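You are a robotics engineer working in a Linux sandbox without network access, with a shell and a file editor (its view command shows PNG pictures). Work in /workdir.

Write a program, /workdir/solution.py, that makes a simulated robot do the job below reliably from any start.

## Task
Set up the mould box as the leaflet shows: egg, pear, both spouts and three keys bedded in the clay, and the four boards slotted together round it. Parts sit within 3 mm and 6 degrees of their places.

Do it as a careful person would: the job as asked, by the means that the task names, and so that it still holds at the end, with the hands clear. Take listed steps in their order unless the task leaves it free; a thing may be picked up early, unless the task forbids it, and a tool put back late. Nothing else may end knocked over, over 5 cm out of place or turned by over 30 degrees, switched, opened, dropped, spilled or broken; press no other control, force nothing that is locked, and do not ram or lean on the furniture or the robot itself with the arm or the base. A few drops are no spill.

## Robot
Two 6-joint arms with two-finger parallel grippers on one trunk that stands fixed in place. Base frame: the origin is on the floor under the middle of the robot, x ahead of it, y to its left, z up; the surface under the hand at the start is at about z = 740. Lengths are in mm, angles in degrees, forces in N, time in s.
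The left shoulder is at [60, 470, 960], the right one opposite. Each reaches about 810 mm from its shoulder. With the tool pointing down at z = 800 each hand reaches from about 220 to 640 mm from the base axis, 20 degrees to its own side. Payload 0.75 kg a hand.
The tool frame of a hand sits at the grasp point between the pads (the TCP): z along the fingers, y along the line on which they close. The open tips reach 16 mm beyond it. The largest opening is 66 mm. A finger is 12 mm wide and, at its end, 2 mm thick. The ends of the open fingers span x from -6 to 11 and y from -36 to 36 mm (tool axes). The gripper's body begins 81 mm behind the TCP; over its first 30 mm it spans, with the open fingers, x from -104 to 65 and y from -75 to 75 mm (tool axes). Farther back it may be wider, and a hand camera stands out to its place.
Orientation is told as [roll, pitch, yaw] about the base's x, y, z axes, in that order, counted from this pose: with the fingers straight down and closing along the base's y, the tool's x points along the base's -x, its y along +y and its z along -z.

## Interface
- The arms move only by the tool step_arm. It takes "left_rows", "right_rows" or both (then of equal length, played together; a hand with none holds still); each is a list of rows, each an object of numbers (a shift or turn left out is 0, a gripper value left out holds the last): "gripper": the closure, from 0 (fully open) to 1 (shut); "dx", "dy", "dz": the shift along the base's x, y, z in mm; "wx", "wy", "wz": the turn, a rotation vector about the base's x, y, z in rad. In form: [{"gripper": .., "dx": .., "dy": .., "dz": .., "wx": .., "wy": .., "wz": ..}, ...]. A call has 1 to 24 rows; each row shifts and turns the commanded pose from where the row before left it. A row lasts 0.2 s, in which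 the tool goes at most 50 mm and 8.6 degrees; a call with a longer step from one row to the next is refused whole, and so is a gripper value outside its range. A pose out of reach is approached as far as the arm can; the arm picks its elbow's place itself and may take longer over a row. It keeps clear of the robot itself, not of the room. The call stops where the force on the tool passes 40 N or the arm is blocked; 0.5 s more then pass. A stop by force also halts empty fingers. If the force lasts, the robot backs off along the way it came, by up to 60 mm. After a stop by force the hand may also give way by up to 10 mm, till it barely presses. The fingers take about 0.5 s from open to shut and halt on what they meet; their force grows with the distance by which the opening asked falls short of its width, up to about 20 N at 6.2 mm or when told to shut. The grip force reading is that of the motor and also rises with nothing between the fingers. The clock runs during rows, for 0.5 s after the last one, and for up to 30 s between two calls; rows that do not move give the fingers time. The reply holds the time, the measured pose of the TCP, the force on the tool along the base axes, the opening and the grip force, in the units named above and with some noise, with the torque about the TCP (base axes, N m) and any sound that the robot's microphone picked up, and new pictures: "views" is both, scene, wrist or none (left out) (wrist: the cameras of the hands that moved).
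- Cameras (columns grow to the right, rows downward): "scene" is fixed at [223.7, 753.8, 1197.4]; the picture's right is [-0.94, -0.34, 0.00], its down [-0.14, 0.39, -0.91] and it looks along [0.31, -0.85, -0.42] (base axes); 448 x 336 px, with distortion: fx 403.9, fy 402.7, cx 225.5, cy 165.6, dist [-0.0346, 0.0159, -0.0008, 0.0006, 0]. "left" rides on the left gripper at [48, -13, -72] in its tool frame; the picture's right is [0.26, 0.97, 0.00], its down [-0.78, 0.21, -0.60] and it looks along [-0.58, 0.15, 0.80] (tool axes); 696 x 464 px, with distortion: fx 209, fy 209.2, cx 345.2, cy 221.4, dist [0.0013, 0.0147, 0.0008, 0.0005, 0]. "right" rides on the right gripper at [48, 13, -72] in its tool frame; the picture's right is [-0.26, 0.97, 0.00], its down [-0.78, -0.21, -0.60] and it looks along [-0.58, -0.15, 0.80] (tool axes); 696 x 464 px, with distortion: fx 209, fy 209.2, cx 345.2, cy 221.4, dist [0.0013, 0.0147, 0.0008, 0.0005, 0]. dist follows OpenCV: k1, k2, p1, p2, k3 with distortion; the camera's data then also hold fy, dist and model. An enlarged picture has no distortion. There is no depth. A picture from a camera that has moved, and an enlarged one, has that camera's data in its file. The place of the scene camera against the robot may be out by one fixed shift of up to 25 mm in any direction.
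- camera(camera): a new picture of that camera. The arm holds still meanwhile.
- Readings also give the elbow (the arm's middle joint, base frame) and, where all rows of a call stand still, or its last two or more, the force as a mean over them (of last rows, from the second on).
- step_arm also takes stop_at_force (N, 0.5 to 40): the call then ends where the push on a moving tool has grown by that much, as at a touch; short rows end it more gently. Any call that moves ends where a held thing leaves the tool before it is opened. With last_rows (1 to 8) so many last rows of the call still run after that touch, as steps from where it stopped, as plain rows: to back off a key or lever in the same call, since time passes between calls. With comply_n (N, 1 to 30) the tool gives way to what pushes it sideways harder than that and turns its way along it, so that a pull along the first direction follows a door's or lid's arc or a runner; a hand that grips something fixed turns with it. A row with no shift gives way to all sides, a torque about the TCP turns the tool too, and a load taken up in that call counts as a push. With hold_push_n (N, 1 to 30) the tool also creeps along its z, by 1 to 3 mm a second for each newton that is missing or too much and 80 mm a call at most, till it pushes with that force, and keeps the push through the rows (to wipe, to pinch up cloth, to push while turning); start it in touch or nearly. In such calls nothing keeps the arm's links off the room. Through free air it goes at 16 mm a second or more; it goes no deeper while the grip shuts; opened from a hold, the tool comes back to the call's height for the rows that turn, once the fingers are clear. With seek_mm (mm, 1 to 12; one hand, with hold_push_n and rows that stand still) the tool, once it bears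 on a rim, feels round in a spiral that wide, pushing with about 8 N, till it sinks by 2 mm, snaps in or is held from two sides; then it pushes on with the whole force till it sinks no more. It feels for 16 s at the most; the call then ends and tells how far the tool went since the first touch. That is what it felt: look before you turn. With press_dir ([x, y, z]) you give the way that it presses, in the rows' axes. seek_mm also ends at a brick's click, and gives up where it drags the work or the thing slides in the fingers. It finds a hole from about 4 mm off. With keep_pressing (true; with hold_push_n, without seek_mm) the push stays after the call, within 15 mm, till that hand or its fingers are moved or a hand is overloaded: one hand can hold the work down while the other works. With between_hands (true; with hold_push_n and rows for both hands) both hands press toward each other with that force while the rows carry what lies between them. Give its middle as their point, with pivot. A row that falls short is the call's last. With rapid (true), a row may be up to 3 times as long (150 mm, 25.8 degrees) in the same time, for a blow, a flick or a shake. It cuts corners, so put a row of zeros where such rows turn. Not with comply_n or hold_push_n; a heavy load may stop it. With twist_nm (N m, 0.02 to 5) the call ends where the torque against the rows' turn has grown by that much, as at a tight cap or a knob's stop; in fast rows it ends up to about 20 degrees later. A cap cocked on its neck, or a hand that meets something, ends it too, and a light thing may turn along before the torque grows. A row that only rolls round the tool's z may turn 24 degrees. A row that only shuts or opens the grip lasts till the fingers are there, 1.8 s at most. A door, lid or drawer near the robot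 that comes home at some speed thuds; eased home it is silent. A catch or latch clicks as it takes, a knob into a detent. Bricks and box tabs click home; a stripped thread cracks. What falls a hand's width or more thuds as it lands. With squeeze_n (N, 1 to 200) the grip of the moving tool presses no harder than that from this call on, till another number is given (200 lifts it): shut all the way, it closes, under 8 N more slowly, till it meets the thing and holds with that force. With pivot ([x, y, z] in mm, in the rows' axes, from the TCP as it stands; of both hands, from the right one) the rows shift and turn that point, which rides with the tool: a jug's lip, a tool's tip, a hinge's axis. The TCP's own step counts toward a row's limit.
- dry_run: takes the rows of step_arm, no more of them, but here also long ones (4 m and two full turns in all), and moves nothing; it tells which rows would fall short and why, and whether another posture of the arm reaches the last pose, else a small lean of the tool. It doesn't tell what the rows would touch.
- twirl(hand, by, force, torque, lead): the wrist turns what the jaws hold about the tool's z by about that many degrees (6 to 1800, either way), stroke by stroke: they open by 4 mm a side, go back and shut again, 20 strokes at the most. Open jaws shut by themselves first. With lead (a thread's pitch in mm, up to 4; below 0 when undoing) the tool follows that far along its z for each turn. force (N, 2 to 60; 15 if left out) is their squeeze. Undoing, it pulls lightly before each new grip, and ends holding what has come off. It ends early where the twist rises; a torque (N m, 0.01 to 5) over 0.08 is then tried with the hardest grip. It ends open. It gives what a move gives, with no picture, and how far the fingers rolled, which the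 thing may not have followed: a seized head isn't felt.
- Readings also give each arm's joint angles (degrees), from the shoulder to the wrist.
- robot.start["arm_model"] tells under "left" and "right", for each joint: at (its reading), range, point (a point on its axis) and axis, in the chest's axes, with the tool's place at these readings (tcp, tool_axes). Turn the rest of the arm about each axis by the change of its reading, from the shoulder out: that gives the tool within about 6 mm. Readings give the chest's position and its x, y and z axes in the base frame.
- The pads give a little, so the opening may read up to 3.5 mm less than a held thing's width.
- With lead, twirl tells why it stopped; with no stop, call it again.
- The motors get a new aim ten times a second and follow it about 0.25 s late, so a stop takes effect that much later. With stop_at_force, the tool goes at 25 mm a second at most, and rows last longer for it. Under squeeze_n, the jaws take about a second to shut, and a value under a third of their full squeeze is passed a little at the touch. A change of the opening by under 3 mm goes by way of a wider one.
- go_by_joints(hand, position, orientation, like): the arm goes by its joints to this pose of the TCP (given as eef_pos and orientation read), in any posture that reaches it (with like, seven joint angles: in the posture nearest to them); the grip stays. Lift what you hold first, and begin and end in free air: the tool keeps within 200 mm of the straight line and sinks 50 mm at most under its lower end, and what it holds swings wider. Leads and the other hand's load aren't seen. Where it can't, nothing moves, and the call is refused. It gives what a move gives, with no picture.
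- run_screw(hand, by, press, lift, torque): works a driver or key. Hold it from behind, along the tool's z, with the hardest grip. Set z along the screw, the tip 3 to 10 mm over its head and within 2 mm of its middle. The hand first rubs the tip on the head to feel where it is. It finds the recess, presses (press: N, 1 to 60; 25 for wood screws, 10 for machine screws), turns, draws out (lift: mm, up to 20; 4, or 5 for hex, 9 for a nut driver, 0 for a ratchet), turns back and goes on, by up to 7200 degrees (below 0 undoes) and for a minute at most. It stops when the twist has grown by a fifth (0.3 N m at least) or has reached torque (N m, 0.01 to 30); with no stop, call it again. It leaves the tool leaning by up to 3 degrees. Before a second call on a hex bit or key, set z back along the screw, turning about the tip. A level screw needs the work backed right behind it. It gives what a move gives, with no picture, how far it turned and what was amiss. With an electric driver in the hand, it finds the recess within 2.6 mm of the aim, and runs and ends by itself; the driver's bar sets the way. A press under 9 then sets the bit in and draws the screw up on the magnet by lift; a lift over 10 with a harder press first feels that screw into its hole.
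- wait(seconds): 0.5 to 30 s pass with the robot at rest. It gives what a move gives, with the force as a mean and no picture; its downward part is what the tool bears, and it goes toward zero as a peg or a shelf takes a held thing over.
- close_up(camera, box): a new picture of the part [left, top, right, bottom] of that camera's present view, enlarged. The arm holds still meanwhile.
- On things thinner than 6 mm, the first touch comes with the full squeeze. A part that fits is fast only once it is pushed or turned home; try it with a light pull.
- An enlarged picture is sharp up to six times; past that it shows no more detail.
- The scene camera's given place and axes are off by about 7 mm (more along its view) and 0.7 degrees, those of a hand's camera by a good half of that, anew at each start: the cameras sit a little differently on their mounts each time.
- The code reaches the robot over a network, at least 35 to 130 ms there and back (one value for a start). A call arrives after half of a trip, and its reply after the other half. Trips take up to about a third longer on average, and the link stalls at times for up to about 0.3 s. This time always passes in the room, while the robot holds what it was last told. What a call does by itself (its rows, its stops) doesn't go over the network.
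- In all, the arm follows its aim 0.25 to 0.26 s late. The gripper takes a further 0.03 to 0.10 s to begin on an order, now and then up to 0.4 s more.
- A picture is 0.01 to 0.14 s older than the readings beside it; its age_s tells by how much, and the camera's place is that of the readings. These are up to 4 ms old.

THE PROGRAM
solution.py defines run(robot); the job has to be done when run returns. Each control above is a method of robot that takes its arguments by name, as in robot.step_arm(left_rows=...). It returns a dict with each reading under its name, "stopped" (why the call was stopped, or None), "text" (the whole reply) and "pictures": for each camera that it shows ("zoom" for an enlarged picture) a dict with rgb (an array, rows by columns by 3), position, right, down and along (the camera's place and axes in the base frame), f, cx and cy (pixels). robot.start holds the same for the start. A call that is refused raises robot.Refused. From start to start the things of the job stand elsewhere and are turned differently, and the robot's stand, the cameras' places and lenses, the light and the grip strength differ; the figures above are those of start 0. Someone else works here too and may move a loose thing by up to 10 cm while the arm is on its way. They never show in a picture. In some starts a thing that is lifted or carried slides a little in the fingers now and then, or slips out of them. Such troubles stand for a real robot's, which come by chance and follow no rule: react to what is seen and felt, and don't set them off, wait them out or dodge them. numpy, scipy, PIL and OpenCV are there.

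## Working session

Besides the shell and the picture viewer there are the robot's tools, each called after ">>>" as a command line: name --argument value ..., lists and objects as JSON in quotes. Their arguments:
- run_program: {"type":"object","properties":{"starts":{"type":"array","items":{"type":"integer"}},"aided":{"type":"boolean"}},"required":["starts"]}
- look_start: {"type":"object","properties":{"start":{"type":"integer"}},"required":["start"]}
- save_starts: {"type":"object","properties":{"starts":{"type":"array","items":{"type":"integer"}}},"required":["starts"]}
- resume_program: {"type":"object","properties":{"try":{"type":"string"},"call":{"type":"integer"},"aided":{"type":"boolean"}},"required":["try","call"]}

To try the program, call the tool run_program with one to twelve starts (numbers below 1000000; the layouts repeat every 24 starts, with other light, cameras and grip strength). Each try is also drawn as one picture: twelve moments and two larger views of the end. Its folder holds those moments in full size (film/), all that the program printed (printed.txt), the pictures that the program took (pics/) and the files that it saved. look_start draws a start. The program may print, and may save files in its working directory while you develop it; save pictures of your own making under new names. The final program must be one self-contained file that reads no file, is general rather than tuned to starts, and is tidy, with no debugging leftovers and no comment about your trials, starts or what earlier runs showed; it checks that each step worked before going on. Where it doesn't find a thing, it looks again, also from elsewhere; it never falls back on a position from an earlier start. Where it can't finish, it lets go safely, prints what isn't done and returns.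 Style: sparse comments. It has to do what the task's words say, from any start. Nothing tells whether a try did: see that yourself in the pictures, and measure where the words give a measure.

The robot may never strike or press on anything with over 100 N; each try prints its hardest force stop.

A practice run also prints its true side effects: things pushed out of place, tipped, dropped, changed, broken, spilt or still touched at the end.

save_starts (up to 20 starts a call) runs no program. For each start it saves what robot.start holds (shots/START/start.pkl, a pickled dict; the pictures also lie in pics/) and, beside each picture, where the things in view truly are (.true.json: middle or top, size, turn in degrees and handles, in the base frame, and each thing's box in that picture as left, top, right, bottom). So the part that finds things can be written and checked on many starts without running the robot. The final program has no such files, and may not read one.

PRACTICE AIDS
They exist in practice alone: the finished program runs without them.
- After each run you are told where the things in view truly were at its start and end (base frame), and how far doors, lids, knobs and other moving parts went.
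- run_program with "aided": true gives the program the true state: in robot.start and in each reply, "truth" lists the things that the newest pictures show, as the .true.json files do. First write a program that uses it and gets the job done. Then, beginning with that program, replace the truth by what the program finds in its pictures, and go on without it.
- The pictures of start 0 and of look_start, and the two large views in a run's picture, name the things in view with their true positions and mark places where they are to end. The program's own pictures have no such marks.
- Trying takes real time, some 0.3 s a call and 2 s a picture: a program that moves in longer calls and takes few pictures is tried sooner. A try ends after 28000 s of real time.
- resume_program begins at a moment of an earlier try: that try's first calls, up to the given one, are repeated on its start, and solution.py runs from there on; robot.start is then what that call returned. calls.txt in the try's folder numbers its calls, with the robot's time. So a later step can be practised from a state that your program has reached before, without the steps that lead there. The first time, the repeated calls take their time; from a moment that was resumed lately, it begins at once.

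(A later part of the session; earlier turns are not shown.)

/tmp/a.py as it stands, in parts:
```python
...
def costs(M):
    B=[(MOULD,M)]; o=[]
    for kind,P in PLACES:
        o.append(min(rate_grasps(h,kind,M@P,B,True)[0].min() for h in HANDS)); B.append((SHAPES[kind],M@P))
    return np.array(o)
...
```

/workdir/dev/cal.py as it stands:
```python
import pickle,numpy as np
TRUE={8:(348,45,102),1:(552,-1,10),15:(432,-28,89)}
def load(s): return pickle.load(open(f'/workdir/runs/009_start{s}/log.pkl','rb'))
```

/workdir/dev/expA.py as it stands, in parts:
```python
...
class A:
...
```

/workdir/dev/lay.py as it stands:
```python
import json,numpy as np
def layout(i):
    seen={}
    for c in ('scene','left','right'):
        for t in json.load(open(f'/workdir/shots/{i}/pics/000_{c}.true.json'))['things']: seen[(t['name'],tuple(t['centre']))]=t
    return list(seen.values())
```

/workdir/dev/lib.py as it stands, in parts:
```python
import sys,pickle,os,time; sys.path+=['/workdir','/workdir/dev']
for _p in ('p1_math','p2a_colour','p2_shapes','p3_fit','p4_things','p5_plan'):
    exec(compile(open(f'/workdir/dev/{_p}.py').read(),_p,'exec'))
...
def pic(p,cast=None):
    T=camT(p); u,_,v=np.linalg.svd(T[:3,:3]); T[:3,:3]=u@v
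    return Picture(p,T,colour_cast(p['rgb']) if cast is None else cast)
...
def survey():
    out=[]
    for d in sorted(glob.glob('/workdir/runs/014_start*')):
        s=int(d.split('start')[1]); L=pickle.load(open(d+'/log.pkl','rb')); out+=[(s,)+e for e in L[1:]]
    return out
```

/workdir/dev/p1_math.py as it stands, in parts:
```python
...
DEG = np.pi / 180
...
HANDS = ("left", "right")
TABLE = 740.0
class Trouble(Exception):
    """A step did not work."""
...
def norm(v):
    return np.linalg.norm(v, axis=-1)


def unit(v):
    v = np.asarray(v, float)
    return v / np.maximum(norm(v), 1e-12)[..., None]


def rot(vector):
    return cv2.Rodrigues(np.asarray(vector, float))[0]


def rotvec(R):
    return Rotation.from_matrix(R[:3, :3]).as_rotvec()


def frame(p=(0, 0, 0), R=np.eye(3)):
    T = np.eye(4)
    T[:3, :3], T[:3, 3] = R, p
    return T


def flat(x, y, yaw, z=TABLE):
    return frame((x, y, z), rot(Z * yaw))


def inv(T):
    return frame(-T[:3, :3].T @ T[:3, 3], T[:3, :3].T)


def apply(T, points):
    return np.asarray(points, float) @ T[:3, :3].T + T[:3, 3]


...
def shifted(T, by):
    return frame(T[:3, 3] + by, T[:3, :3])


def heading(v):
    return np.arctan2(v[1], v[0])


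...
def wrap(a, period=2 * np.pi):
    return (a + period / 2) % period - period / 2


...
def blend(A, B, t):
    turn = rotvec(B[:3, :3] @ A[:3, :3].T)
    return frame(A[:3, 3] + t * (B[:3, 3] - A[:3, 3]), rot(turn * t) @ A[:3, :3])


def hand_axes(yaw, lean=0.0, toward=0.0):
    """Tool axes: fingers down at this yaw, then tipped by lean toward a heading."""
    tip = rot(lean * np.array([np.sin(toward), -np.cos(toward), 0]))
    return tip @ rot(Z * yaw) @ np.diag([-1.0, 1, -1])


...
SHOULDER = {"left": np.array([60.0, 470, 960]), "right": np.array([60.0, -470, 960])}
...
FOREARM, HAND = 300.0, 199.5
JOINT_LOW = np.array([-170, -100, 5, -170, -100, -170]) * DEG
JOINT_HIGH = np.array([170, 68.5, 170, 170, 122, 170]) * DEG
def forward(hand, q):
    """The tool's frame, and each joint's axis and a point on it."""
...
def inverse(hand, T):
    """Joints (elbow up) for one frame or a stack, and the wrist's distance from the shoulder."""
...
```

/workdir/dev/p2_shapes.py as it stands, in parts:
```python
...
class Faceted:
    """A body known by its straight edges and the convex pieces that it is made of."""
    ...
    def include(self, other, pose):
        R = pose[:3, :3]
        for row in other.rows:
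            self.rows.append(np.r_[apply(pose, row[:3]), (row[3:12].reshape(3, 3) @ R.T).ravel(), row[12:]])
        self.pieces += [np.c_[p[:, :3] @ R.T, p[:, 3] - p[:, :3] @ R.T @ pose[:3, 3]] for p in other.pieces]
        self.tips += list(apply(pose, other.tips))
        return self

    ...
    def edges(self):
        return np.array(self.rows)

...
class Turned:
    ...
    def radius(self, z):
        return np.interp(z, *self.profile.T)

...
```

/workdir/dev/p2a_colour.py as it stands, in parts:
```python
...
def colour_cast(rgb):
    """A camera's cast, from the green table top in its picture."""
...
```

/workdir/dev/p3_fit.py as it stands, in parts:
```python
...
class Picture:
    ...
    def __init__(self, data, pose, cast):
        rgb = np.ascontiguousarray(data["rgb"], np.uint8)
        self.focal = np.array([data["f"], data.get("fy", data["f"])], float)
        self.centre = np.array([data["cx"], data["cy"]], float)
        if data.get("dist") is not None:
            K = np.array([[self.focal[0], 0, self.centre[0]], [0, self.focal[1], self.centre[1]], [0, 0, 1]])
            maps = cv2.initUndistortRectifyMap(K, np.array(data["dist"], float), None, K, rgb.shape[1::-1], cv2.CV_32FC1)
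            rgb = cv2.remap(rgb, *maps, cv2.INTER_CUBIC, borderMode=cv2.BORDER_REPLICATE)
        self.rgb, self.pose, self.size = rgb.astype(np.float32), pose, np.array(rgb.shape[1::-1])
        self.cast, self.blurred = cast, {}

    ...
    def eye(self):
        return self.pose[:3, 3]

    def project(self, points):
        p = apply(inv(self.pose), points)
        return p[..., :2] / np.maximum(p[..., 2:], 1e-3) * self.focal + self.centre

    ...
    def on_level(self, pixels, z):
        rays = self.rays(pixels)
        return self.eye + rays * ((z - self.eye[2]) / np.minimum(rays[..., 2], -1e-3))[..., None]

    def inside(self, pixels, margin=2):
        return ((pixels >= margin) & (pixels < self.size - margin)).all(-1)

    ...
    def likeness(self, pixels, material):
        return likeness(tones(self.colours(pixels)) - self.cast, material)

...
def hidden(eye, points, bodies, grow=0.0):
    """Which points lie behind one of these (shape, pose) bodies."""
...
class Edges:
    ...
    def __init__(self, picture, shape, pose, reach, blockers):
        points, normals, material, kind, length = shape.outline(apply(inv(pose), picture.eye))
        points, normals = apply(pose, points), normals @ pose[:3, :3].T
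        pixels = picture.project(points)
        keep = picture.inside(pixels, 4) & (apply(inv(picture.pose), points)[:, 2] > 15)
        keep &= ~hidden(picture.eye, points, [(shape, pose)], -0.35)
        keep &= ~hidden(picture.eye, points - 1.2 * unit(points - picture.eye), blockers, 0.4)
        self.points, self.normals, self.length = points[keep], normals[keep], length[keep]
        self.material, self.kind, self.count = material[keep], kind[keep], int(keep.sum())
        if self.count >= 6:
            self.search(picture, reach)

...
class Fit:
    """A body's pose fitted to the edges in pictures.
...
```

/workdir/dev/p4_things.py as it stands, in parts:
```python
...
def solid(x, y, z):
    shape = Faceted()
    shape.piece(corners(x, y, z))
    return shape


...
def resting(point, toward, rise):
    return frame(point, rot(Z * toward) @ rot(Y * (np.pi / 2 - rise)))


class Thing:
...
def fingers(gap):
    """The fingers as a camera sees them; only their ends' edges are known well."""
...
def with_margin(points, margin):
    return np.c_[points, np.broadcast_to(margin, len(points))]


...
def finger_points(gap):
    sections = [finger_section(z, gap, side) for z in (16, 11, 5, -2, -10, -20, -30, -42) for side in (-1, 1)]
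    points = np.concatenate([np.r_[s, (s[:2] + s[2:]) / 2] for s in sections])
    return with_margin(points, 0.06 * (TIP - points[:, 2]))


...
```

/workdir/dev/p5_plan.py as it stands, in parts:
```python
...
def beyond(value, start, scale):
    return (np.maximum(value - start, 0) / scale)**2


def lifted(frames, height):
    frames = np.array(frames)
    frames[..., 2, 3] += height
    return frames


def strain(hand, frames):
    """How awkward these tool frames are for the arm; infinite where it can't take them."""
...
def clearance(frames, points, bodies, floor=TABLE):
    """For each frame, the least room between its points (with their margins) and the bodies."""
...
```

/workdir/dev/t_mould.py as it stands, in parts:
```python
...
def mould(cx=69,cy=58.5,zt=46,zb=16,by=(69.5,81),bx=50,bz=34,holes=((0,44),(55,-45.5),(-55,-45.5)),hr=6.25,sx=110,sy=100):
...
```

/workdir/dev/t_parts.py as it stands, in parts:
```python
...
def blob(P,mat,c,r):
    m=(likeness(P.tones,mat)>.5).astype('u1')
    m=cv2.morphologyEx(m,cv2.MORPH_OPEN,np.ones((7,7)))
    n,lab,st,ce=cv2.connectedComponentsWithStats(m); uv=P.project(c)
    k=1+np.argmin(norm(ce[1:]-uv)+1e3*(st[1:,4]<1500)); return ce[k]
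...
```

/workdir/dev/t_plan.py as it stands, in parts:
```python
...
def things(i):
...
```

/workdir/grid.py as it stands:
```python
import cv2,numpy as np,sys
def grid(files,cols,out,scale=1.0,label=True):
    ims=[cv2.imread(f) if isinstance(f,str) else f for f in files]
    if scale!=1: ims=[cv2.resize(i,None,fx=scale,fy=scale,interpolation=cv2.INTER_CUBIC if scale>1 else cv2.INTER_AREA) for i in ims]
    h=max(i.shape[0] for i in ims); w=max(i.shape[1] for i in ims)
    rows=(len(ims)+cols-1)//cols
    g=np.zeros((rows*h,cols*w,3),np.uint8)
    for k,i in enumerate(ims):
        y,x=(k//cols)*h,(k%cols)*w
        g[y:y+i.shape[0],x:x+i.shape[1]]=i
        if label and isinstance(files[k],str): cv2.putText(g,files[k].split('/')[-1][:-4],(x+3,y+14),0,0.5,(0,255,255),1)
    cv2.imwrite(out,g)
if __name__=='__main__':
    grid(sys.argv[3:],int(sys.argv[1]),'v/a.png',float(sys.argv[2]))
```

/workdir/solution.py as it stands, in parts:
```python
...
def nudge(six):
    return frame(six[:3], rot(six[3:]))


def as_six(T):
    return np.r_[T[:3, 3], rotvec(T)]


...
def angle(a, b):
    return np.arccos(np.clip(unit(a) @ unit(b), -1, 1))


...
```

```bash
cd /workdir; python3 - <<'E'
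s=open('dev/p3_fit.py').read()
s=s.replace("self.cast, self.blurred = cast, {}","self.cast, self.blurred, self.blockers = cast, {}, []")
s=s.replace("unit(points - picture.eye), blockers, 0.4)","unit(points - picture.eye), [*blockers, *picture.blockers], 0.4)")
open('dev/p3_fit.py','w').write(s)
E
cat > dev/p6_arm.py <<'E'


# --------------------------------------------------------------------- an arm

# How far each soft joint trails its command, and how far it gives to each newton metre.
STICK = np.array([0.32, 0.7, 0.62, 0.22, 0.18, 0.45]) * DEG
GIVE = np.array([0, 0.12, 0.15, 0.3, 0.45, 0]) * DEG


def droop(hand, q):
    T, axes, points = forward(hand, q)
    weights = ((1, 7.8, 0.3 * points[1] + 0.7 * points[2]), (2, 7.4, (points[2] + points[4]) / 2), (4, 9.8, apply(T, -110 * Z)))
    return GIVE * sum((np.arange(6) <= last) * (np.cross(axes, points - at) @ Z) * weight / 1000 for last, weight, at in weights)


def camera_frame(data):
    u, _, v = np.linalg.svd(np.c_[data["right"], data["down"], data["along"]])
    return frame(data["position"], u @ v)


def stride(A, B, shift, turn):
    return max(norm(B[:3, 3] - A[:3, 3]) / shift, norm(rotvec(A[:3, :3].T @ B[:3, :3])) / turn)


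class View(Picture):
    """A picture from a hand's camera, placed by that arm's calibration."""

    def __init__(self, arm, data):
        super().__init__(data, None, arm.cast)
        self.arm, self.gap = arm, round(arm.gap)
        self.q = inverse(arm.hand, camera_frame(data) @ inv(arm.given))[0]
        self.refresh()

    def refresh(self):
        self.tool = self.arm.frame_at(self.q)
        self.pose, self.blockers = self.tool @ self.arm.mount, [(fingers(self.gap), self.tool)]


class Arm:
    """Joint values are as the motors read them; frames are where the tool truly is."""

    def __init__(self, robot, hand):
        self.robot, self.hand = robot, hand
        self.offsets, self.extra, self.trim, self.way = np.zeros(6), np.eye(4), np.zeros(6), np.zeros(6)
        self.held, self.grasp, self.closure = None, None, 0.0
        self.read(robot.start)
        self.lose_track()
        data = robot.start["pictures"][hand]
        self.given = self.mount = inv(forward(hand, self.q)[0]) @ camera_frame(data)
        self.cast = colour_cast(data["rgb"])

    def read(self, reply):
        R = Rotation.from_euler("xyz", reply[self.hand + "_orientation"], degrees=True).as_matrix() @ hand_axes(0)
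        self.q = inverse(self.hand, frame(reply[self.hand + "_eef_pos"], R))[0]
        self.gap, self.angles = reply[self.hand + "_finger_gap"], reply[self.hand + "_joint angles"]
        self.force = np.array(reply[self.hand + "_ft_force"])

    def lose_track(self):
        self.goal, self.unsure = self.q, True
        self.aim = self.command(self.q)

    def frame_at(self, q):
        return forward(self.hand, q + self.offsets)[0] @ self.extra

    def joints(self, T):
        q, span = inverse(self.hand, T @ inv(self.extra))
        if span > LONGEST + 5 or (q < JOINT_LOW - 4 * DEG).any() or (q > JOINT_HIGH + 4 * DEG).any():
            raise Trouble(f"a pose is out of the {self.hand} arm's reach")
        return q - self.offsets

    @property
    def pose(self):
        return self.frame_at(self.q)

    @property
    def target(self):
        return self.frame_at(self.goal)

    def command(self, q):
        return forward(self.hand, q - droop(self.hand, q) + self.way * STICK + self.trim)[0]

    def send(self, rows, **options):
        for i in range(0, len(rows), 24):
            reply = self.robot.step_arm(**{self.hand + "_rows": rows[i:i + 24]}, **options)
            self.read(reply)
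            if reply["stopped"]:
                self.lose_track()
                raise Trouble(f"the {self.hand} arm stopped: {reply['stopped']}")

    def follow(self, path, hold=1, gap=None):
        """One row for each set of joints, with the joints' lag made up for."""
        rows = []
        for q in path:
            self.way = np.clip(self.way + (q - self.goal) / (0.1 * STICK), -1, 1)
            aim = self.command(q)
            count = int(stride(self.aim, aim, 48, 8.3 * DEG)) + 1
            step = np.r_[aim[:3, 3] - self.aim[:3, 3], rotvec(aim[:3, :3] @ self.aim[:3, :3].T)] / count
            rows += [dict(zip(("dx", "dy", "dz", "wx", "wy", "wz"), step.tolist())) for _ in range(count)]
            self.goal, self.aim = q, aim
        if gap is not None:
            rows[0]["gripper"] = self.closure = float(np.clip(1 - gap / OPEN, 0, 1))
        self.send(rows + [{"dx": 0.0}] * hold)

    def grip(self, gap, steps=1):
        closure = float(np.clip(1 - gap / OPEN, 0, 1))
        self.send([{"gripper": c} for c in np.linspace(self.closure, closure, steps + 1)[1:].tolist()])
        self.closure = closure

    def straight(self, *frames, step=8.0):
        path, start = [], self.target
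        for end in frames:
            count = int(stride(start, end, step, step / 300)) + 1
            path += [self.joints(blend(start, end, (i + 1) / count)) for i in range(count)]
            start = end
        return path

    def move(self, *frames, step=8.0, **options):
        self.follow(self.straight(*frames, step=step), **options)

    def arrive(self, T, onward, tolerance=1.0, tries=3):
        """Come to T with each joint already going the way that leads on by `onward`; repeat till it is met."""
        goal = self.joints(T)
        ahead = goal - self.joints(shifted(T, -unit(onward)))
        way = np.where(abs(ahead) > 0.004 * STICK, np.sign(ahead), np.where(self.way < 0, -1, 1))
        start = goal - way * np.maximum(abs(ahead) * 8, 0.8 * STICK)
        for _ in range(tries):
            self.follow([(self.goal + start) / 2, start, start, *np.linspace(start, goal, 5)[1:]])
            miss = self.pose[:3, 3] - T[:3, 3]
            along = miss @ unit(onward)
            if norm(miss - along * unit(onward)) < tolerance and abs(along) < 2 * tolerance \
                    and stride(self.pose, T, np.inf, 0.8 * DEG) < tolerance:
                return True
            self.trim = np.clip(self.trim + goal - self.q, -2 * DEG, 2 * DEG)
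        return False

    def raised(self, q, height):
        T = lifted(self.frame_at(q), height)
        wrist = apply(T, -HAND * Z) - SHOULDER[self.hand]
        found = inverse(self.hand, shifted(T, -unit(wrist) * max(norm(wrist) - LONGEST + 6, 0)) @ inv(self.extra))[0] - self.offsets
        if found[4] > 12 * DEG and abs(found - q)[[3, 5]].max() < 35 * DEG and abs(found[5]) < JOINT_HIGH[5] + 3 * DEG:
            return found
        return q - height / 500 * np.eye(6)[1]

    def travel(self, T, bodies, gap=None):
        """Go to T by the lowest way that keeps the hand and its load off the bodies."""
        goal = self.joints(T)
        points = np.r_[HOUSING_POINTS, finger_points(round(max(self.gap, gap or 0)))]
        if self.held:
            shape = self.held.shape
            load = shape.edges[::6, :3] if self.held.kind in BOARDS else shape.tips[::3]
            points = np.r_[points, with_margin(apply(inv(self.grasp), load), 0)]
        best = None
        for up, down in sorted(itertools.product((0, 35, 70, 110, 160), repeat=2), key=sum):
            stops = [self.goal, self.raised(self.goal, up), self.raised(goal, down), goal]
            path = np.concatenate([np.linspace(a, b, count, endpoint=False) for a, b, count in zip(stops, stops[1:], (5, 30, 5))] + [[goal]])
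            frames = np.array([self.frame_at(q) for q in path])
            length = np.r_[0, np.cumsum([stride(a, b, 1, 0.25 * DEG) + 1e-6 for a, b in zip(frames, frames[1:])])]
            room = clearance(frames, points, bodies)
            wanted = np.minimum(25, np.minimum(room[0] - 2 + 0.15 * length, room[-1] - 2 + 0.15 * (length[-1] - length)))
            if best is None or (room - wanted).min() > best[0]:
                best = (room - wanted).min(), path, length
            if best[0] >= 0:
                break
        if best[0] < -12:
            raise Trouble(f"no clear way for the {self.hand} hand")
        _, path, length = best
        count = int(length[-1] / 27) + 3
        t = np.arange(1, count + 1) / count
        marks = length[-1] * (t - 0.07 * np.sin(2 * np.pi * t))
        self.trim = np.zeros(6)
        self.follow(np.array([np.interp(marks, length, column) for column in path.T]).T, gap=gap)
        if self.unsure and room[-1] > 30:
            self.synchronise()

    def synchronise(self):
        """Rows only tell changes; this makes the commanded pose known again."""
        euler = Rotation.from_matrix(self.aim[:3, :3] @ hand_axes(0)).as_euler("xyz", degrees=True)
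        try:
            self.read(self.robot.go_by_joints(hand=self.hand, position=self.aim[:3, 3].tolist(),
                                              orientation=euler.tolist(), like=list(self.angles)))
            self.unsure = False
        except self.robot.Refused:
            pass

    def look(self):
        return View(self, self.robot.camera(camera=self.hand)["pictures"][self.hand])

    def look_at(self, point, radius):
        """An enlarged picture of a ball of this radius."""
        data = self.robot.start["pictures"][self.hand]
        size, p = np.array(data["rgb"].shape[1::-1]), apply(inv(self.pose @ self.mount), point)
        half = np.clip(data["f"] * radius * norm(p) / max(p[2], 1)**2, size[1] / 12, size[1] / 2) * size / size[1]
        middle = np.clip(p[:2] / max(p[2], 1) * data["f"] + [data["cx"], data["cy"]], half, size - half)
        box = np.round(np.r_[middle - half, middle + half]).astype(int).tolist()
        return View(self, self.robot.close_up(camera=self.hand, box=box)["pictures"]["zoom"])
E
cat > dev/p7_find.py <<'E'


# -------------------------------------------------------------- finding things

CELL = 4.0
GRID = np.stack(np.meshgrid(np.arange(170, 830, CELL), np.arange(-640, 640, CELL), indexing="ij"), -1)
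# Seen from above: material, level, and patches (x from, to, y from, to, weight).
MOULD_PATTERN = [("clay", CLAY_TOP, [(-CLAY_X, CLAY_X, -CLAY_Y, CLAY_Y, 2.0), (-100, 100, -90, 90, -1.6)]),
                 ("slate", SLATE_TOP, [(-110, 110, -100, 100, 0.8), (-75, 75, -70, 70, -0.4)])]
RACK_PATTERN = [(material, 80, [(-80, 80, pose[1, 3] - 9, pose[1, 3] + 9, 0.5 if kind == own else -0.4) for kind, pose in RACKED])
                for material, own in (("white", "long"), ("wood", "short"))]


def from_above(view, material, height):
    """How much each cell at this height looks like the material, and whether the view shows it."""
    points = np.dstack([GRID, np.full(GRID.shape[:2], TABLE + height)])
    pixels = view.project(points)
    shown = view.inside(pixels) & (norm(points - view.eye) < 2.6 * (view.eye[2] - TABLE))
    shown[shown] = ~hidden(view.eye, points[shown], view.blockers, 1.5)
    return view.likeness(pixels, material) * shown, shown


def match_pattern(views, pattern, count):
    """The flat poses at which the pattern matches best."""
    maps = []
    for material, height, _ in pattern:
        found, shown = np.sum([from_above(view, material, height) for view in views], 0)
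        maps.append(np.float32(found / (shown + 0.2)))
    around = np.stack(np.meshgrid(*[np.arange(-38, 39) * CELL] * 2, indexing="ij"), -1)
    matches = []
    for yaw in np.arange(0, 360, 6) * DEG:
        x, y = np.moveaxis(around @ rot(Z * yaw)[:2, :2], -1, 0)
        score = 0
        for found, (_, _, patches) in zip(maps, pattern):
            masks = [((x > a) & (x < b) & (y > c) & (y < d), weight) for a, b, c, d, weight in patches]
            score += cv2.filter2D(found, -1, np.float32(sum(mask * weight / mask.sum() for mask, weight in masks)),
                                  borderType=cv2.BORDER_CONSTANT)
        matches.append((score.max(), yaw, GRID[np.unravel_index(score.argmax(), score.shape)]))
    chosen = []
    for score, yaw, at in sorted(matches, key=lambda match: -match[0]):
        if score > 0.15 and all(abs(wrap(yaw - other)) > 20 * DEG or norm(at - place) > 40 for other, place in chosen):
            chosen.append((yaw, at))
    return [flat(*at, yaw) for yaw, at in chosen[:count]]


def best_fit(views, shape, guesses, sigma, reach, blockers=(), lift=0.0, enough=2.0):
    best = None
    for guess in guesses:
        fit = Fit(views, shape, guess, sigma, reach, blockers, guess @ frame(lift * Z))
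        if best is None or fit.support > best.support:
            best = fit
        if best.support > enough:
            break
    return best


def around(pose, distance):
    return [pose @ frame(distance * step) for step in (0 * X, Y, -Y, X, -X)]


def blobs(view, kind):
    """The middles of patches that have a small part's colour and could have its size."""
    shape = PARTS[kind]
    mask = np.uint8(likeness(view.tones, MATERIALS[shape.material]) > 0.45)
    girth = shape.profile[:, 1].max()
    if view.focal[0] * girth / (view.eye[2] - TABLE) > 10:
        mask = cv2.morphologyEx(cv2.morphologyEx(mask, cv2.MORPH_CLOSE, np.ones((3, 3))), cv2.MORPH_OPEN, np.ones((5, 5)))
    _, _, stats, middles = cv2.connectedComponentsWithStats(mask)
    found = []
    for (*_, width, height, area), middle in zip(stats[1:], middles[1:]):
        point = view.on_level(middle, TABLE + 20)
        p = apply(inv(view.pose), point)
        share = area / (np.pi * (view.focal[0] * girth / p[2])**2 * norm(p) / p[2])
        if (0.25 < share < 2.4 and area > max(12, 0.35 * width * height) and (abs(point[:2] - [490, 0]) < [310, 640]).all()
                and norm(p) < 2.4 * (view.eye[2] - TABLE)):
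            found.append((abs(np.log(share)), middle))
    return [middle for _, middle in sorted(found, key=lambda blob: blob[0])]
E
sed -i "s/'p5_plan')/'p5_plan','p6_arm','p7_find')/" dev/lib.py
cat > dev/t_find.py <<'E'
from t_plan import *
S=[e for e in survey() if e[1]=='wide']
def view(e):
    P=pic(e[5]); P.blockers=[(fingers(66),e[4])]; return P
if __name__=='__main__':
  for s in sorted({e[0] for e in S}):
    W=things(s); M=next(t for t in W if t.kind=='mould').pose; R=[t for t in W if t.kind=='rack']
    V={h:[view(e) for e in S if e[0]==s and e[2]==h] for h in HANDS}
    d=lambda A,B:'(%3.0f %4.0f)'%(norm(A[:2,3]-B[:2,3]),wrap(heading(A[:3,0])-heading(B[:3,0]))/DEG)
    t0=time.time()
    print(s,'M',*[d(g,M) for g in match_pattern([V['left'][0],V['right'][0]],MOULD_PATTERN,2)],end=' ')
    if R:
        for vs in (V['left'],V['left'][1:2],V['left'][2:3],V['left'][3:]): print('R',*[d(g,R[0].pose) for g in match_pattern(vs,RACK_PATTERN,2)],end=' ')
    print('%.1f'%(time.time()-t0))
    for k in PARTS:
        pts=[[v.on_level(b,760) for b in blobs(v,k)] for v in V['right']+V['left']]; T=[t.pose[:2,3] for t in W if t.kind==k]
        print('   ',k,[sum(any(norm(p[:2]-t)<45 for p in ps) for ps in pts) for t in T],'false',[p[:2].round().astype(int).tolist() for ps in pts for p in ps if all(norm(p[:2]-t)>=45 for t in T)][:12])
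E
OMP_NUM_THREADS=1 python3 dev/t_find.py
```

```text
2 M ( 13    0) ( 13 -180) R ( 13   -3) ( 86   15) R ( 17   -3) ( 53  177) R ( 15   -3) ( 52  177) R ( 41   -9) (100    9) 2.3
    egg [0] false [[522, 257], [749, 528], [543, 150], [769, 378], [654, 207], [542, 265], [594, 222], [698, 288], [676, 39], [720, 337], [703, 206]]
    pear [4] false []
    spout [6, 4] false []
    key [3, 5, 2] false []
5 M ( 12  -91) ( 12   89) R (  8   -1) (304   77) R ( 21   -1) ( 51  179) R ( 70   83) (426  107) R (  2    5) ( 44  179) 2.3
    egg [5] false [[536, 394], [524, 291], [709, -9], [694, 77], [790, -230], [564, 173], [541, 228], [527, 165], [404, 237], [570, 220], [508, 227], [734, -98]]
    pear [4] false []
    spout [4, 3] false [[503, -399], [477, -276]]
    key [3, 4, 4] false [[568, -411]]
7 M ( 19    0) ( 19 -180) R (  7   -3) ( 48 -177) R (109   99) (158  -93) R (354  -93) (438   93) R ( 92    3) ( 44 -177) 2.8
    egg [4] false [[437, 153], [762, 57], [593, -33], [575, -339], [673, -383], [341, 234], [445, 191], [581, -54], [759, -25], [546, 13], [750, -255]]
    pear [4] false []
    spout [4, 4] false []
    key [4, 3, 4] false []
9 M ( 28  -84) ( 32   84) R ( 15   -4) ( 46  176) R ( 41    2) ( 59 -178) R ( 21    2) ( 39 -178) R ( 44  -16) (229  -76) 2.3
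    egg [2] false [[424, 347], [433, -375], [236, -577], [518, 343], [465, -390], [248, -578], [579, -452], [419, 242], [728, -127], [585, -172], [432, 205]]
    pear [2] false [[327, -171], [369, -144]]
    spout [2, 3] false [[426, -315], [435, -215], [475, -195]]
    key [2, 1, 3] false [[307, 30], [559, -151], [513, -330], [635, -139]]
12 M ( 21  175) ( 21   -5) R (  2   -2) ( 46  178) R (  7   -2) ( 45  178) R ( 49  178) (  6   -2) R (170 -170) (197    4) 2.7
    egg [4] false [[452, -612], [758, -56], [394, -627], [263, -626], [333, -636], [522, 283], [490, 129], [652, 232], [657, 263]]
    pear [4] false []
    spout [6, 4] false []
    key [3, 6, 2] false [[636, -14], [613, -17]]
14 M ( 18    0) ( 18 -180) R (450  -77) (455 -155) R (438   31) (455 -155) R (478  127) (479  151) R ( 11    1) ( 34 -173) 2.7
    egg [2] false [[332, 307], [730, 533], [612, 32], [598, 68], [790, 278], [738, 41]]
    pear [3] false []
    spout [4, 4] false []
    key [4, 3, 4] false []
17 M ( 28  178) ( 28   -2) R ( 24    1) (331 -131) R ( 23    1) ( 35 -179) R (457   79) (432   61) R (323 -143) (468   61) 2.4
    egg [5] false [[487, 262], [512, 243], [658, -8], [550, 118], [553, 120], [576, 162]]
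    pear [4] false []
    spout [4, 3] false []
    key [4, 3, 3] false []
18 M ( 23    0) ( 27  174) R ( 79    1) ( 37  -11) R ( 76  175) ( 33  -11) R ( 35   49) (152   31) R ( 82  -17) ( 78    7) 2.4
    egg [3] false [[752, 282], [588, -596], [572, 182], [729, 192], [761, 280], [632, 545], [782, 338], [492, 557]]
    pear [6] false []
    spout [5, 4] false [[521, -344]]
    key [6, 5, 2] false []
20 M ( 36 -178) ( 36    2) R ( 34   -6) ( 64 -180) R (349    0) (316 -180) R ( 34    0) ( 41  174) R ( 34   -6) ( 62  174) 2.3
    egg [1] false [[567, 362], [579, -411], [615, 317], [684, 583], [557, 280], [657, -73], [719, -100], [585, 459], [568, 271], [598, -142]]
    pear [4] false []
    spout [4, 4] false [[518, -242], [503, -126]]
    key [1, 3, 2] false [[745, 206], [345, 82], [676, 215]]
23 M (  4 -177) (  4    3) 0.5
    egg [6] false [[449, 237], [589, 339], [384, -636], [728, 9], [468, 250], [485, 42], [620, 316]]
    pear [6] false []
    spout [5, 4] false []
    key [3, 4, 4] false []
```

```bash
cd /workdir; python3 - <<'E'
s=open('dev/p7_find.py').read()
i=s.index('def blobs')
s=s[:i]+'''def blobs(view, kind):
    """Patches that have a small part's colour and could have its size, each with how likely it is one."""
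    shape = PARTS[kind]
    mask = np.uint8(likeness(view.tones, MATERIALS[shape.material]) > 0.45)
    girth = shape.profile[:, 1].max()
    if view.focal[0] * girth / (view.eye[2] - TABLE) > 20:
        mask = cv2.morphologyEx(cv2.morphologyEx(mask, cv2.MORPH_CLOSE, np.ones((3, 3))), cv2.MORPH_OPEN, np.ones((5, 5)))
    _, _, stats, middles = cv2.connectedComponentsWithStats(mask)
    ring = np.array([rot(Z * a)[0] for a in np.arange(16) * np.pi / 8]) * (shape.size + 16)
    found = []
    for (*_, width, height, area), middle in zip(stats[1:], middles[1:]):
        point = view.on_level(middle, TABLE + 20)
        p = apply(inv(view.pose), point)
        share = area / (np.pi * (view.focal[0] * girth / p[2])**2 * norm(p) / p[2])
        if (0.2 < share < 2.6 and area > max(12, 0.35 * width * height) and (abs(point[:2] - [490, 0]) < [310, 600]).all()
                and norm(p) < 2.4 * (view.eye[2] - TABLE)):
            outside = view.project(point + ring)
            ground = np.maximum(view.likeness(outside, "table"), view.likeness(outside, "wood")).mean()
            found.append(((0.1 + ground) * np.exp(-np.log(share)**2 / 2), middle))
    return sorted(found, key=lambda blob: -blob[0])


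def fit_resting(view, kind, pixel, levels, blockers):
    """A small part's pose from where its middle shows, if it rests on one of these levels."""
    fits = []
    for level, (height, rise) in itertools.product(levels, RESTS[kind]):
        point, upright = view.on_level(pixel, level + height), rise > 1
        sigma = [7, 7, 4, 0.02, 0.02, 1e-3] if upright else [7, 7, 4, 1e-3, 0.05 if kind != "spout" else 0.15, 0.25]
        for toward in [0] if upright else np.arange(10) * np.pi / 5:
            fits.append(Fit([view], PARTS[kind], resting(point, toward, rise), sigma, 8, blockers, frame(point, rot(Z * toward))))
    return max(fits, key=lambda fit: fit.support * min(fit.seen / (3 * PARTS[kind].size), 1))


@functools.cache
def attitudes():
    return np.array([hand_axes(yaw * DEG, lean * DEG, toward * DEG) for yaw in range(-180, 180, 15)
                     for lean in (0, 15, 28, 40) for toward in (range(-90, 91, 30) if lean else [0])])


def viewpoints(arm, point, distance, bodies):
    """Tool frames from which the hand's camera has the point in clear view, with their costs."""
    sight = unit([-0.15, -np.sign(arm.mount[1, 3]) * 0.12, 1])
    frames = np.tile(np.eye(4), (len(attitudes()), 1, 1))
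    frames[:, :3, :3], frames[:, :3, 3] = attitudes(), point - attitudes() @ (arm.mount[:3, 3] + distance * sight)
    cost = strain(arm.hand, frames) + beyond(np.arccos(-attitudes()[:, 2] @ sight), 0, 35 * DEG)
    live = np.isfinite(cost) & (frames[:, 0, 3] < 690)
    frames, cost = frames[live], cost[live]
    clear = clearance(frames, np.r_[HOUSING_POINTS, finger_points(OPEN)], bodies) > 30
    return frames[clear], cost[clear]
'''
open('dev/p7_find.py','w').write(s)
E
cat > dev/p8_world.py <<'E'


# ------------------------------------------------------ what the robot knows

# Where the hands look out from: x, y to the hand's own side, z, and the lean.
LOOKOUTS = ((340, 230, 1030, 0), (500, 230, 1020, 5), (520, 300, 1000, 25), (300, 430, 1000, -10),
            (400, 60, 1030, 10), (280, 150, 1000, -20), (500, 480, 1000, 15))
PARK = (300, 420, 1040, 0)
CLAY_MIDDLE = frame(40 * Z)
STOCK = {"egg": 1, "pear": 1, "spout": 2, "key": 3}
SPOUT_REST = solid((-14, 14), (-14, 14), (-34, -5)).include(solid((-50, 50), (-70, 70), (-34, -12)), np.eye(4))


class World:
    def __init__(self, robot):
        self.robot, self.arms = robot, [Arm(robot, hand) for hand in HANDS]
        self.mould = self.rack = self.scene = None
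        self.things, self.fixtures, self.free = [], [PLATFORM], np.zeros(GRID.shape[:2], bool)

    def bodies(self, skip=None):
        held = [arm.held for arm in self.arms]
        return [t.body for t in (self.mould, self.rack, *self.things) if t and t is not skip and t not in held] + self.fixtures

    def other(self, arm):
        return self.arms[arm is self.arms[0]]

    def post(self, arm, x, y, z, lean):
        return frame((x, y * np.sign(SHOULDER[arm.hand][1]), z), hand_axes(0, lean * DEG))

    def park(self, arm):
        home = self.post(arm, *PARK)
        if norm(arm.target[:3, 3] - home[:3, 3]) > 20:
            arm.travel(home, self.bodies())

    def go(self, arm, T, gap=None):
        other = self.other(arm)
        side, at = np.sign(SHOULDER[other.hand][1]), other.target[:3, 3]
        if side * (at[1] - T[1, 3]) < 330 or side * at[1] < 200 or at[2] < 950:
            self.park(other)
        arm.travel(T, self.bodies(), gap)

    # Calibration

    def find_fingers(self, arm):
        """Correct the camera's place on the hand by where it sees the open fingers."""
        for lookout in LOOKOUTS:
            view = arm.look_at(apply(arm.pose, 2 * Z), 42)
            view.blockers = []
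            fit = best_fit([view], fingers(view.gap), [view.tool @ frame(step) for step in (0 * X, 4 * X, -4 * X, 4 * Z, -4 * Z)],
                           [4, 4, 4, 0.005, 0.005, 0.005], 10)
            if fit.support > 0.6:
                arm.mount = inv(fit.pose) @ view.pose
                return
            self.go(arm, self.post(arm, *lookout))
        raise Trouble(f"the {arm.hand} camera doesn't show its fingers")

    def built(self):
        """The mould with the boards that stand in it."""
        shape = Faceted().include(MOULD, np.eye(4))
        for thing in self.things:
            if thing.kind in BOARDS and thing.place is not None:
                shape.include(thing.shape, inv(self.mould.pose) @ thing.pose)
        return shape

    def fit_mould(self, view, guesses, rough=False):
        blockers = [t.body for t in self.things if t.kind in PARTS or t.place is None]
        sigma, reach = ([15, 15, 15, 0.05, 0.05, 0.07], 35) if rough else ([3, 3, 3, 0.012, 0.012, 0.015], 8)
        return best_fit([view], self.built(), guesses, sigma, reach, blockers, 40, 2 if rough else 0.7)

    def search_mould(self, view):
        guesses = [pose @ frame(R=rot(Z * turn * np.pi / 2)) for pose in match_pattern([view], MOULD_PATTERN, 1) for turn in range(4)]
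        return self.fit_mould(view, guesses, True) if guesses else None

    def solve(self, sightings):
        """The joints' zero errors, and the mould's place on the table, that explain all sightings of it."""
        def adopt(x):
            for arm, part in zip(self.arms, x[3:].reshape(2, 12)):
                arm.offsets, arm.extra = part[:6], nudge(part[6:])
            return flat(*x[:3])

        def misses(x):
            back = inv(adopt(x) @ CLAY_MIDDLE)
            return np.concatenate([weight @ as_six(back @ arm.frame_at(q) @ arm.mount @ seen) for arm, q, seen, weight in sightings]
                                  + [x[3:] / scale[3:]])

        scale = np.r_[20, 20, 0.05, np.tile(np.r_[np.array([1.5, 1, 1.5, 3, 3, 4]) * DEG, 1, 1, 2, [0.5 * DEG] * 3], 2)]
        start = np.r_[self.mould.pose[:2, 3], heading(self.mould.pose[:3, 0]),
                      np.concatenate([np.r_[arm.offsets, as_six(arm.extra)] for arm in self.arms])]
        self.mould.pose = adopt(least_squares(misses, start, x_scale=scale, loss="soft_l1", f_scale=2.0, max_nfev=15).x)

    def calibrate(self):
        views = []
        for number, lookout in enumerate(LOOKOUTS):
            for arm in self.arms:
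                self.go(arm, self.post(arm, *lookout), OPEN)
                if number == 0:
                    self.find_fingers(arm)
                views.append(arm.look())
            guesses = match_pattern(views, MOULD_PATTERN, 1)
            if guesses:
                self.mould = Thing("mould", guesses[0])
                try:
                    return views + self.study_mould()
                except Trouble:
                    self.mould = None
        raise Trouble("the mould was not found")

    def study_mould(self):
        views, sightings, tall = [], [], [(solid((0, 900), (-700, 700), (0, TABLE + 100)), np.eye(4))]
        self.fixtures += tall
        try:
            for arm in self.arms:
                tried, count = [arm.goal], 0
                while count < 5:
                    if len(tried) > count + 4:
                        raise Trouble("the mould doesn't show clearly")
                    frames, cost = viewpoints(arm, apply(self.mould.pose, 40 * Z), 240, self.bodies())
                    q = inverse(arm.hand, frames)[0]
                    novelty = np.min([norm((q - other) * [2, 2, 2, 1.5, 1.5, 0.5]) for other in tried], 0)
                    choice = (cost - 4 * np.minimum(novelty, 1.3) * (count > 0) + 0.4 * abs(q - arm.goal).max(1)
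                              + 5 * (novelty < 0.3)).argmin()
                    self.go(arm, frames[choice])
                    tried.append(arm.goal)
                    view = arm.look()
                    fit = self.fit_mould(view, [self.mould.pose], True) if count else None
                    if not fit or fit.support < 0.68:
                        fit = self.search_mould(view)
                    views.append(view)
                    if fit and fit.support > 0.62:
                        if sightings and angle(fit.pose[:3, 0], self.mould.pose[:3, 0]) > 30 * DEG:
                            continue
                        noise = fit.covariance + np.diag(np.r_[[0.7] * 3, [0.2 * DEG] * 3]**2)
                        sightings.append((arm, view.q, inv(view.pose) @ fit.pose @ CLAY_MIDDLE, np.linalg.inv(np.linalg.cholesky(noise))))
                        if len(sightings) == 1:
                            self.mould.pose = fit.pose
                        self.solve(sightings)
                        count += 1
            for arm in self.arms:
                self.park(arm)
        finally:
            self.fixtures.pop()
        return views

    # Taking stock

    def level_under(self, view, pixel):
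        for height, half in ((CLAY_TOP, (CLAY_X, CLAY_Y)), (SLATE_TOP, (110, 100))):
            if (abs(apply(inv(self.mould.pose), view.on_level(pixel, TABLE + height + 10))[:2]) < half).all():
                return TABLE + height
        return TABLE

    def shows(self, arm, point, radius):
        eye = arm.pose @ arm.mount
        p = apply(inv(eye), point)
        ring = point + radius * np.r_[np.eye(3), -np.eye(3)]
        return (norm(p) < 430 and (abs(p[:2]) < p[2] * np.array([1.1, 0.85])).all() and eye[2, 3] - point[2] > 0.75 * norm(p)
                and not hidden(eye[:3, 3], ring, [(fingers(round(arm.gap)), arm.pose)], 2).any())

    def face(self, point, distance):
        """Bring the handiest camera to look at a point."""
        options = []
        for arm in self.arms:
            for far in (distance, 1.4 * distance):
                frames, cost = viewpoints(arm, point, far, self.bodies())
                if len(frames) and not arm.held:
                    cost = cost + abs(inverse(arm.hand, frames)[0] - arm.goal).max(1) + (far > distance)
                    options.append((cost.min(), arm, frames[cost.argmin()]))
        if not options:
            raise Trouble("no hand can look there")
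        _, arm, T = min(options, key=lambda option: option[0])
        self.go(arm, T, OPEN)
        return arm

    def identify(self, view, kind, point, blockers):
        pixels = [pixel for _, pixel in blobs(view, kind)] or [view.project(point)]
        pixel = min(pixels, key=lambda pixel: norm(pixel - view.project(point)))
        level = self.level_under(view, pixel)
        fit = fit_resting(view, kind, pixel, (level, TABLE + 24) if kind == "spout" else (level,), blockers)
        return fit if fit.support > 0.7 and fit.seen > 2.5 * PARTS[kind].size else None

    def lacking(self, kind):
        return STOCK[kind] - sum(thing.kind == kind for thing in self.things)

    def gather_parts(self, views, refuted, least):
        for kind in STOCK:
            clues = []
            for view in views if self.lacking(kind) else ():
                for weight, pixel in blobs(view, kind):
                    point = view.on_level(pixel, self.level_under(view, pixel) + (34 if kind == "spout" else RESTS[kind][0][0]))
                    clues.append((weight, point))
            ranked = [(sum(w for w, other in clues if norm(other - point) < 18) + weight, point) for weight, point in clues]
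            for weight, point in sorted(ranked, key=lambda clue: -clue[0]):
                known = [t.pose[:3, 3] for t in self.things if t.kind == kind] + refuted[kind]
                if not self.lacking(kind) or weight < least or any(norm(point - other) < 22 for other in known):
                    continue
                near = [arm for arm in self.arms if self.shows(arm, point, PARTS[kind].size)]
                try:
                    arm = near[0] if near else self.face(point, 300)
                except Trouble:
                    continue
                fit = self.identify(arm.look_at(point, PARTS[kind].size + 22), kind, point, self.bodies())
                if fit and all(norm(fit.pose[:3, 3] - t.pose[:3, 3]) > 14 for t in self.things):
                    self.things.append(Thing(kind, fit.pose))
                    if kind == "spout" and abs(fit.pose[2, 3] - TABLE - 34) < 5:
                        self.fixtures.append((SPOUT_REST, flat(*fit.pose[:2, 3], heading(fit.pose[:3, 2]), TABLE + 34)))
                else:
                    refuted[kind].append(point)

    def fit_rack(self, view, guesses, boards, reach):
        """The rack's pose by the boards in it, which are given as (kind, pose in the rack)."""
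        shape = Faceted().include(RACK, np.eye(4))
        for kind, pose in boards:
            shape.include(BOARDS[kind], pose)
        return best_fit([view], shape, guesses, [reach / 2, reach / 2, 3, 0.01, 0.01, reach / 300], reach, (), 70)

    def gather_boards(self, views):
        for guess in match_pattern(views, RACK_PATTERN, 2):
            view = self.face(apply(guess, 60 * Z), 270).look()
            guesses = [guess] + match_pattern([view], RACK_PATTERN, 2)
            fit = self.fit_rack(view, [near for pose in guesses for near in around(pose, 14)], RACKED, 20)
            if fit.support > 0.55:
                self.rack = Thing("rack", flat(*fit.pose[:2, 3], heading(fit.pose[:3, 0])))
                self.things += [Thing(kind, self.rack.pose @ pose) for kind, pose in RACKED]
                return

    def take_stock(self, earlier=()):
        """Look round till every thing of the job is known."""
        views, refuted = list(earlier), {kind: [] for kind in STOCK}
        for view in views:
            view.refresh()
        for number, lookout in enumerate(LOOKOUTS):
            if not (earlier and number == 0):
                for arm in self.arms:
                    self.go(arm, self.post(arm, *lookout), OPEN)
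                    views.append(arm.look())
                self.gather_parts(views, refuted, 0.9 if number < 3 else 0.4 if number < 6 else 0.1)
                if not self.rack:
                    self.gather_boards(views)
                if self.rack and not any(map(self.lacking, STOCK)):
                    break
        for view in views:
            self.free |= from_above(view, "table", 0)[0] > 0.6
E
cat > dev/harness.py <<'E'


# ======================= development only
import pickle, os, io, time as _time
np.set_printoptions(precision=1, suppress=True, linewidth=200)
LOG = open("log.txt", "w", buffering=1)
class Counting:
    def __init__(s, robot): s.r, s.n, s.t, s.start, s.Refused, s.last = robot, 0, 0., robot.start, robot.Refused, robot.start; s.pics = 0
    def __getattr__(s, name):
        f = getattr(s.r, name)
        def call(**k):
            s.n += 1
            r = f(**k); s.t = r.get("time_s", s.t) or s.t; s.last = r; s.pics += len(r.get("pictures") or {})
            return r
        return call
ROBOT = None
def log(*a):
    print("%3d %5.0f" % (ROBOT.n, ROBOT.t), *[("%.2f" % v if isinstance(v, (float, np.floating)) else v) for v in a], file=LOG)
def six(T): return as_six(T) / [1, 1, 1, DEG, DEG, DEG]
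def overlay(name, P, fits, text=""):
    im = P.rgb[..., ::-1].clip(0, 255).astype("u1").copy()
    for f in fits:
        if f is not None and hasattr(f, "detail"):
            for uv, g in zip(P.project(f.detail[0]), f.detail[1]):
                if abs(uv).max() < 3000: cv2.circle(im, (int(uv[0] * 4), int(uv[1] * 4)), 5, (255, 60, 0) if g > .2 else (0, 0, 255), -1, cv2.LINE_AA, 2)
    t = "%d %s %s" % (ROBOT.n, name, text + " ".join("%.2f" % f.support for f in fits if f is not None))
    cv2.putText(im, t, (5, 24), 0, .8, (0, 0, 0), 4); cv2.putText(im, t, (5, 24), 0, .8, (0, 255, 255), 2)
    cv2.imwrite("o%03d_%s.jpg" % (ROBOT.n, name), im, [cv2.IMWRITE_JPEG_QUALITY, 80])
def spy(cls, name, after):
    f = getattr(cls, name)
    def g(self, *a, **k):
        r = f(self, *a, **k); after(self, r, *a, **k); return r
    setattr(cls, name, g)
def _s(self, r, view, *a, **k):
    if r: overlay("mould", view, [r]); log("mould", view.arm.hand if hasattr(view, "arm") else "scene", r.support, r.seen, six(inv(self.mould.pose @ CLAY_MIDDLE) @ r.pose @ CLAY_MIDDLE))
spy(World, "fit_mould", _s)
def _s(self, r, view, *a, **k): overlay("rack", view, [r]); log("rack", r.support, six(r.pose))
spy(World, "fit_rack", _s)
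def _s(self, r, arm): log("mount", arm.hand, six(arm.mount @ inv(arm.given)))
spy(World, "find_fingers", _s)
def _s(self, r): log("calibrated", six(self.mould.pose), *[(a.offsets / DEG, six(a.extra)) for a in self.arms])
spy(World, "study_mould", _s)
_fr = fit_resting
def fit_resting(view, kind, *a):
    r = _fr(view, kind, *a); overlay(kind, view, [r]); log("part", kind, r.support, r.seen, r.pose[:3, 3], heading(r.pose[:3, 2]) / DEG, np.arcsin(r.pose[2, 2].clip(-1, 1)) / DEG); return r
E
cat > dev/build.py <<'E'
import sys
PARTS='p1_math p2a_colour p2_shapes p3_fit p4_things p5_plan p6_arm p7_find p8_world p9_job'.split()
import os
s=''.join(open(f'/workdir/dev/{p}.py').read() for p in PARTS if os.path.exists(f'/workdir/dev/{p}.py'))
if len(sys.argv)>1:
    s+=''.join(open(f'/workdir/dev/{p}.py').read() for p in ['harness']+sys.argv[1:])
else:
    s=''.join(l for l in s.splitlines(True) if 'self.detail' not in l)
compile(s,'solution.py','exec'); open('/workdir/solution.py','w').write(s); print(len(s.splitlines()),'lines')
E
cat > dev/x_survey.py <<'E'

def run(robot):
    global ROBOT
    ROBOT = robot = Counting(robot)
    w = World(robot); t0=_time.process_time()
    w.take_stock(w.calibrate())
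    print(robot.n, robot.t, robot.pics, "cpu", _time.process_time()-t0)
    for t in (w.mould, w.rack, *w.things):
        if t: print(t.kind, t.pose[:3, 3], round(heading(t.pose[:3, 2 if t.kind in PARTS else 0]) / DEG))
    cv2.imwrite("free.png", np.uint8(w.free[::-1, ::-1]) * 255)
    # friction drag on the slate
    arm = w.arms[1]; M = w.mould.pose
    d = min((s * M[:3, i] * r for s in (1, -1) for i, r in ((0, 97), (1, 92))), key=lambda v: v[0])
    p = M[:3, 3] + d + Z * 18
    T = frame(p, hand_axes(heading(d) + np.pi / 2, 20 * DEG, 30 * DEG)) @ frame((-PAD_X, 0, -TIP))
    w.go(arm, lifted(T, 40), 0)
    arm.arrive(lifted(T, 8), -Z); log("hover", six(inv(lifted(T, 8)) @ arm.pose), arm.force)
    for depth in (15, 30):
        arm.move(lifted(T, -depth), step=4); log("press", depth, arm.pose[:3, 3] - T[:3, 3], arm.force)
    for dist in (15, 30, 45):
        arm.move(shifted(lifted(T, -30), unit(d) * dist), step=3); log("drag", dist, arm.pose[:3, 3] - T[:3, 3], arm.force)
    arm.move(lifted(arm.pose, 50), step=10)
    v = w.face(apply(M, 40 * Z), 240).look(); w.search_mould(v)
E
python3 dev/build.py x_survey
```

```text
1346 lines
```

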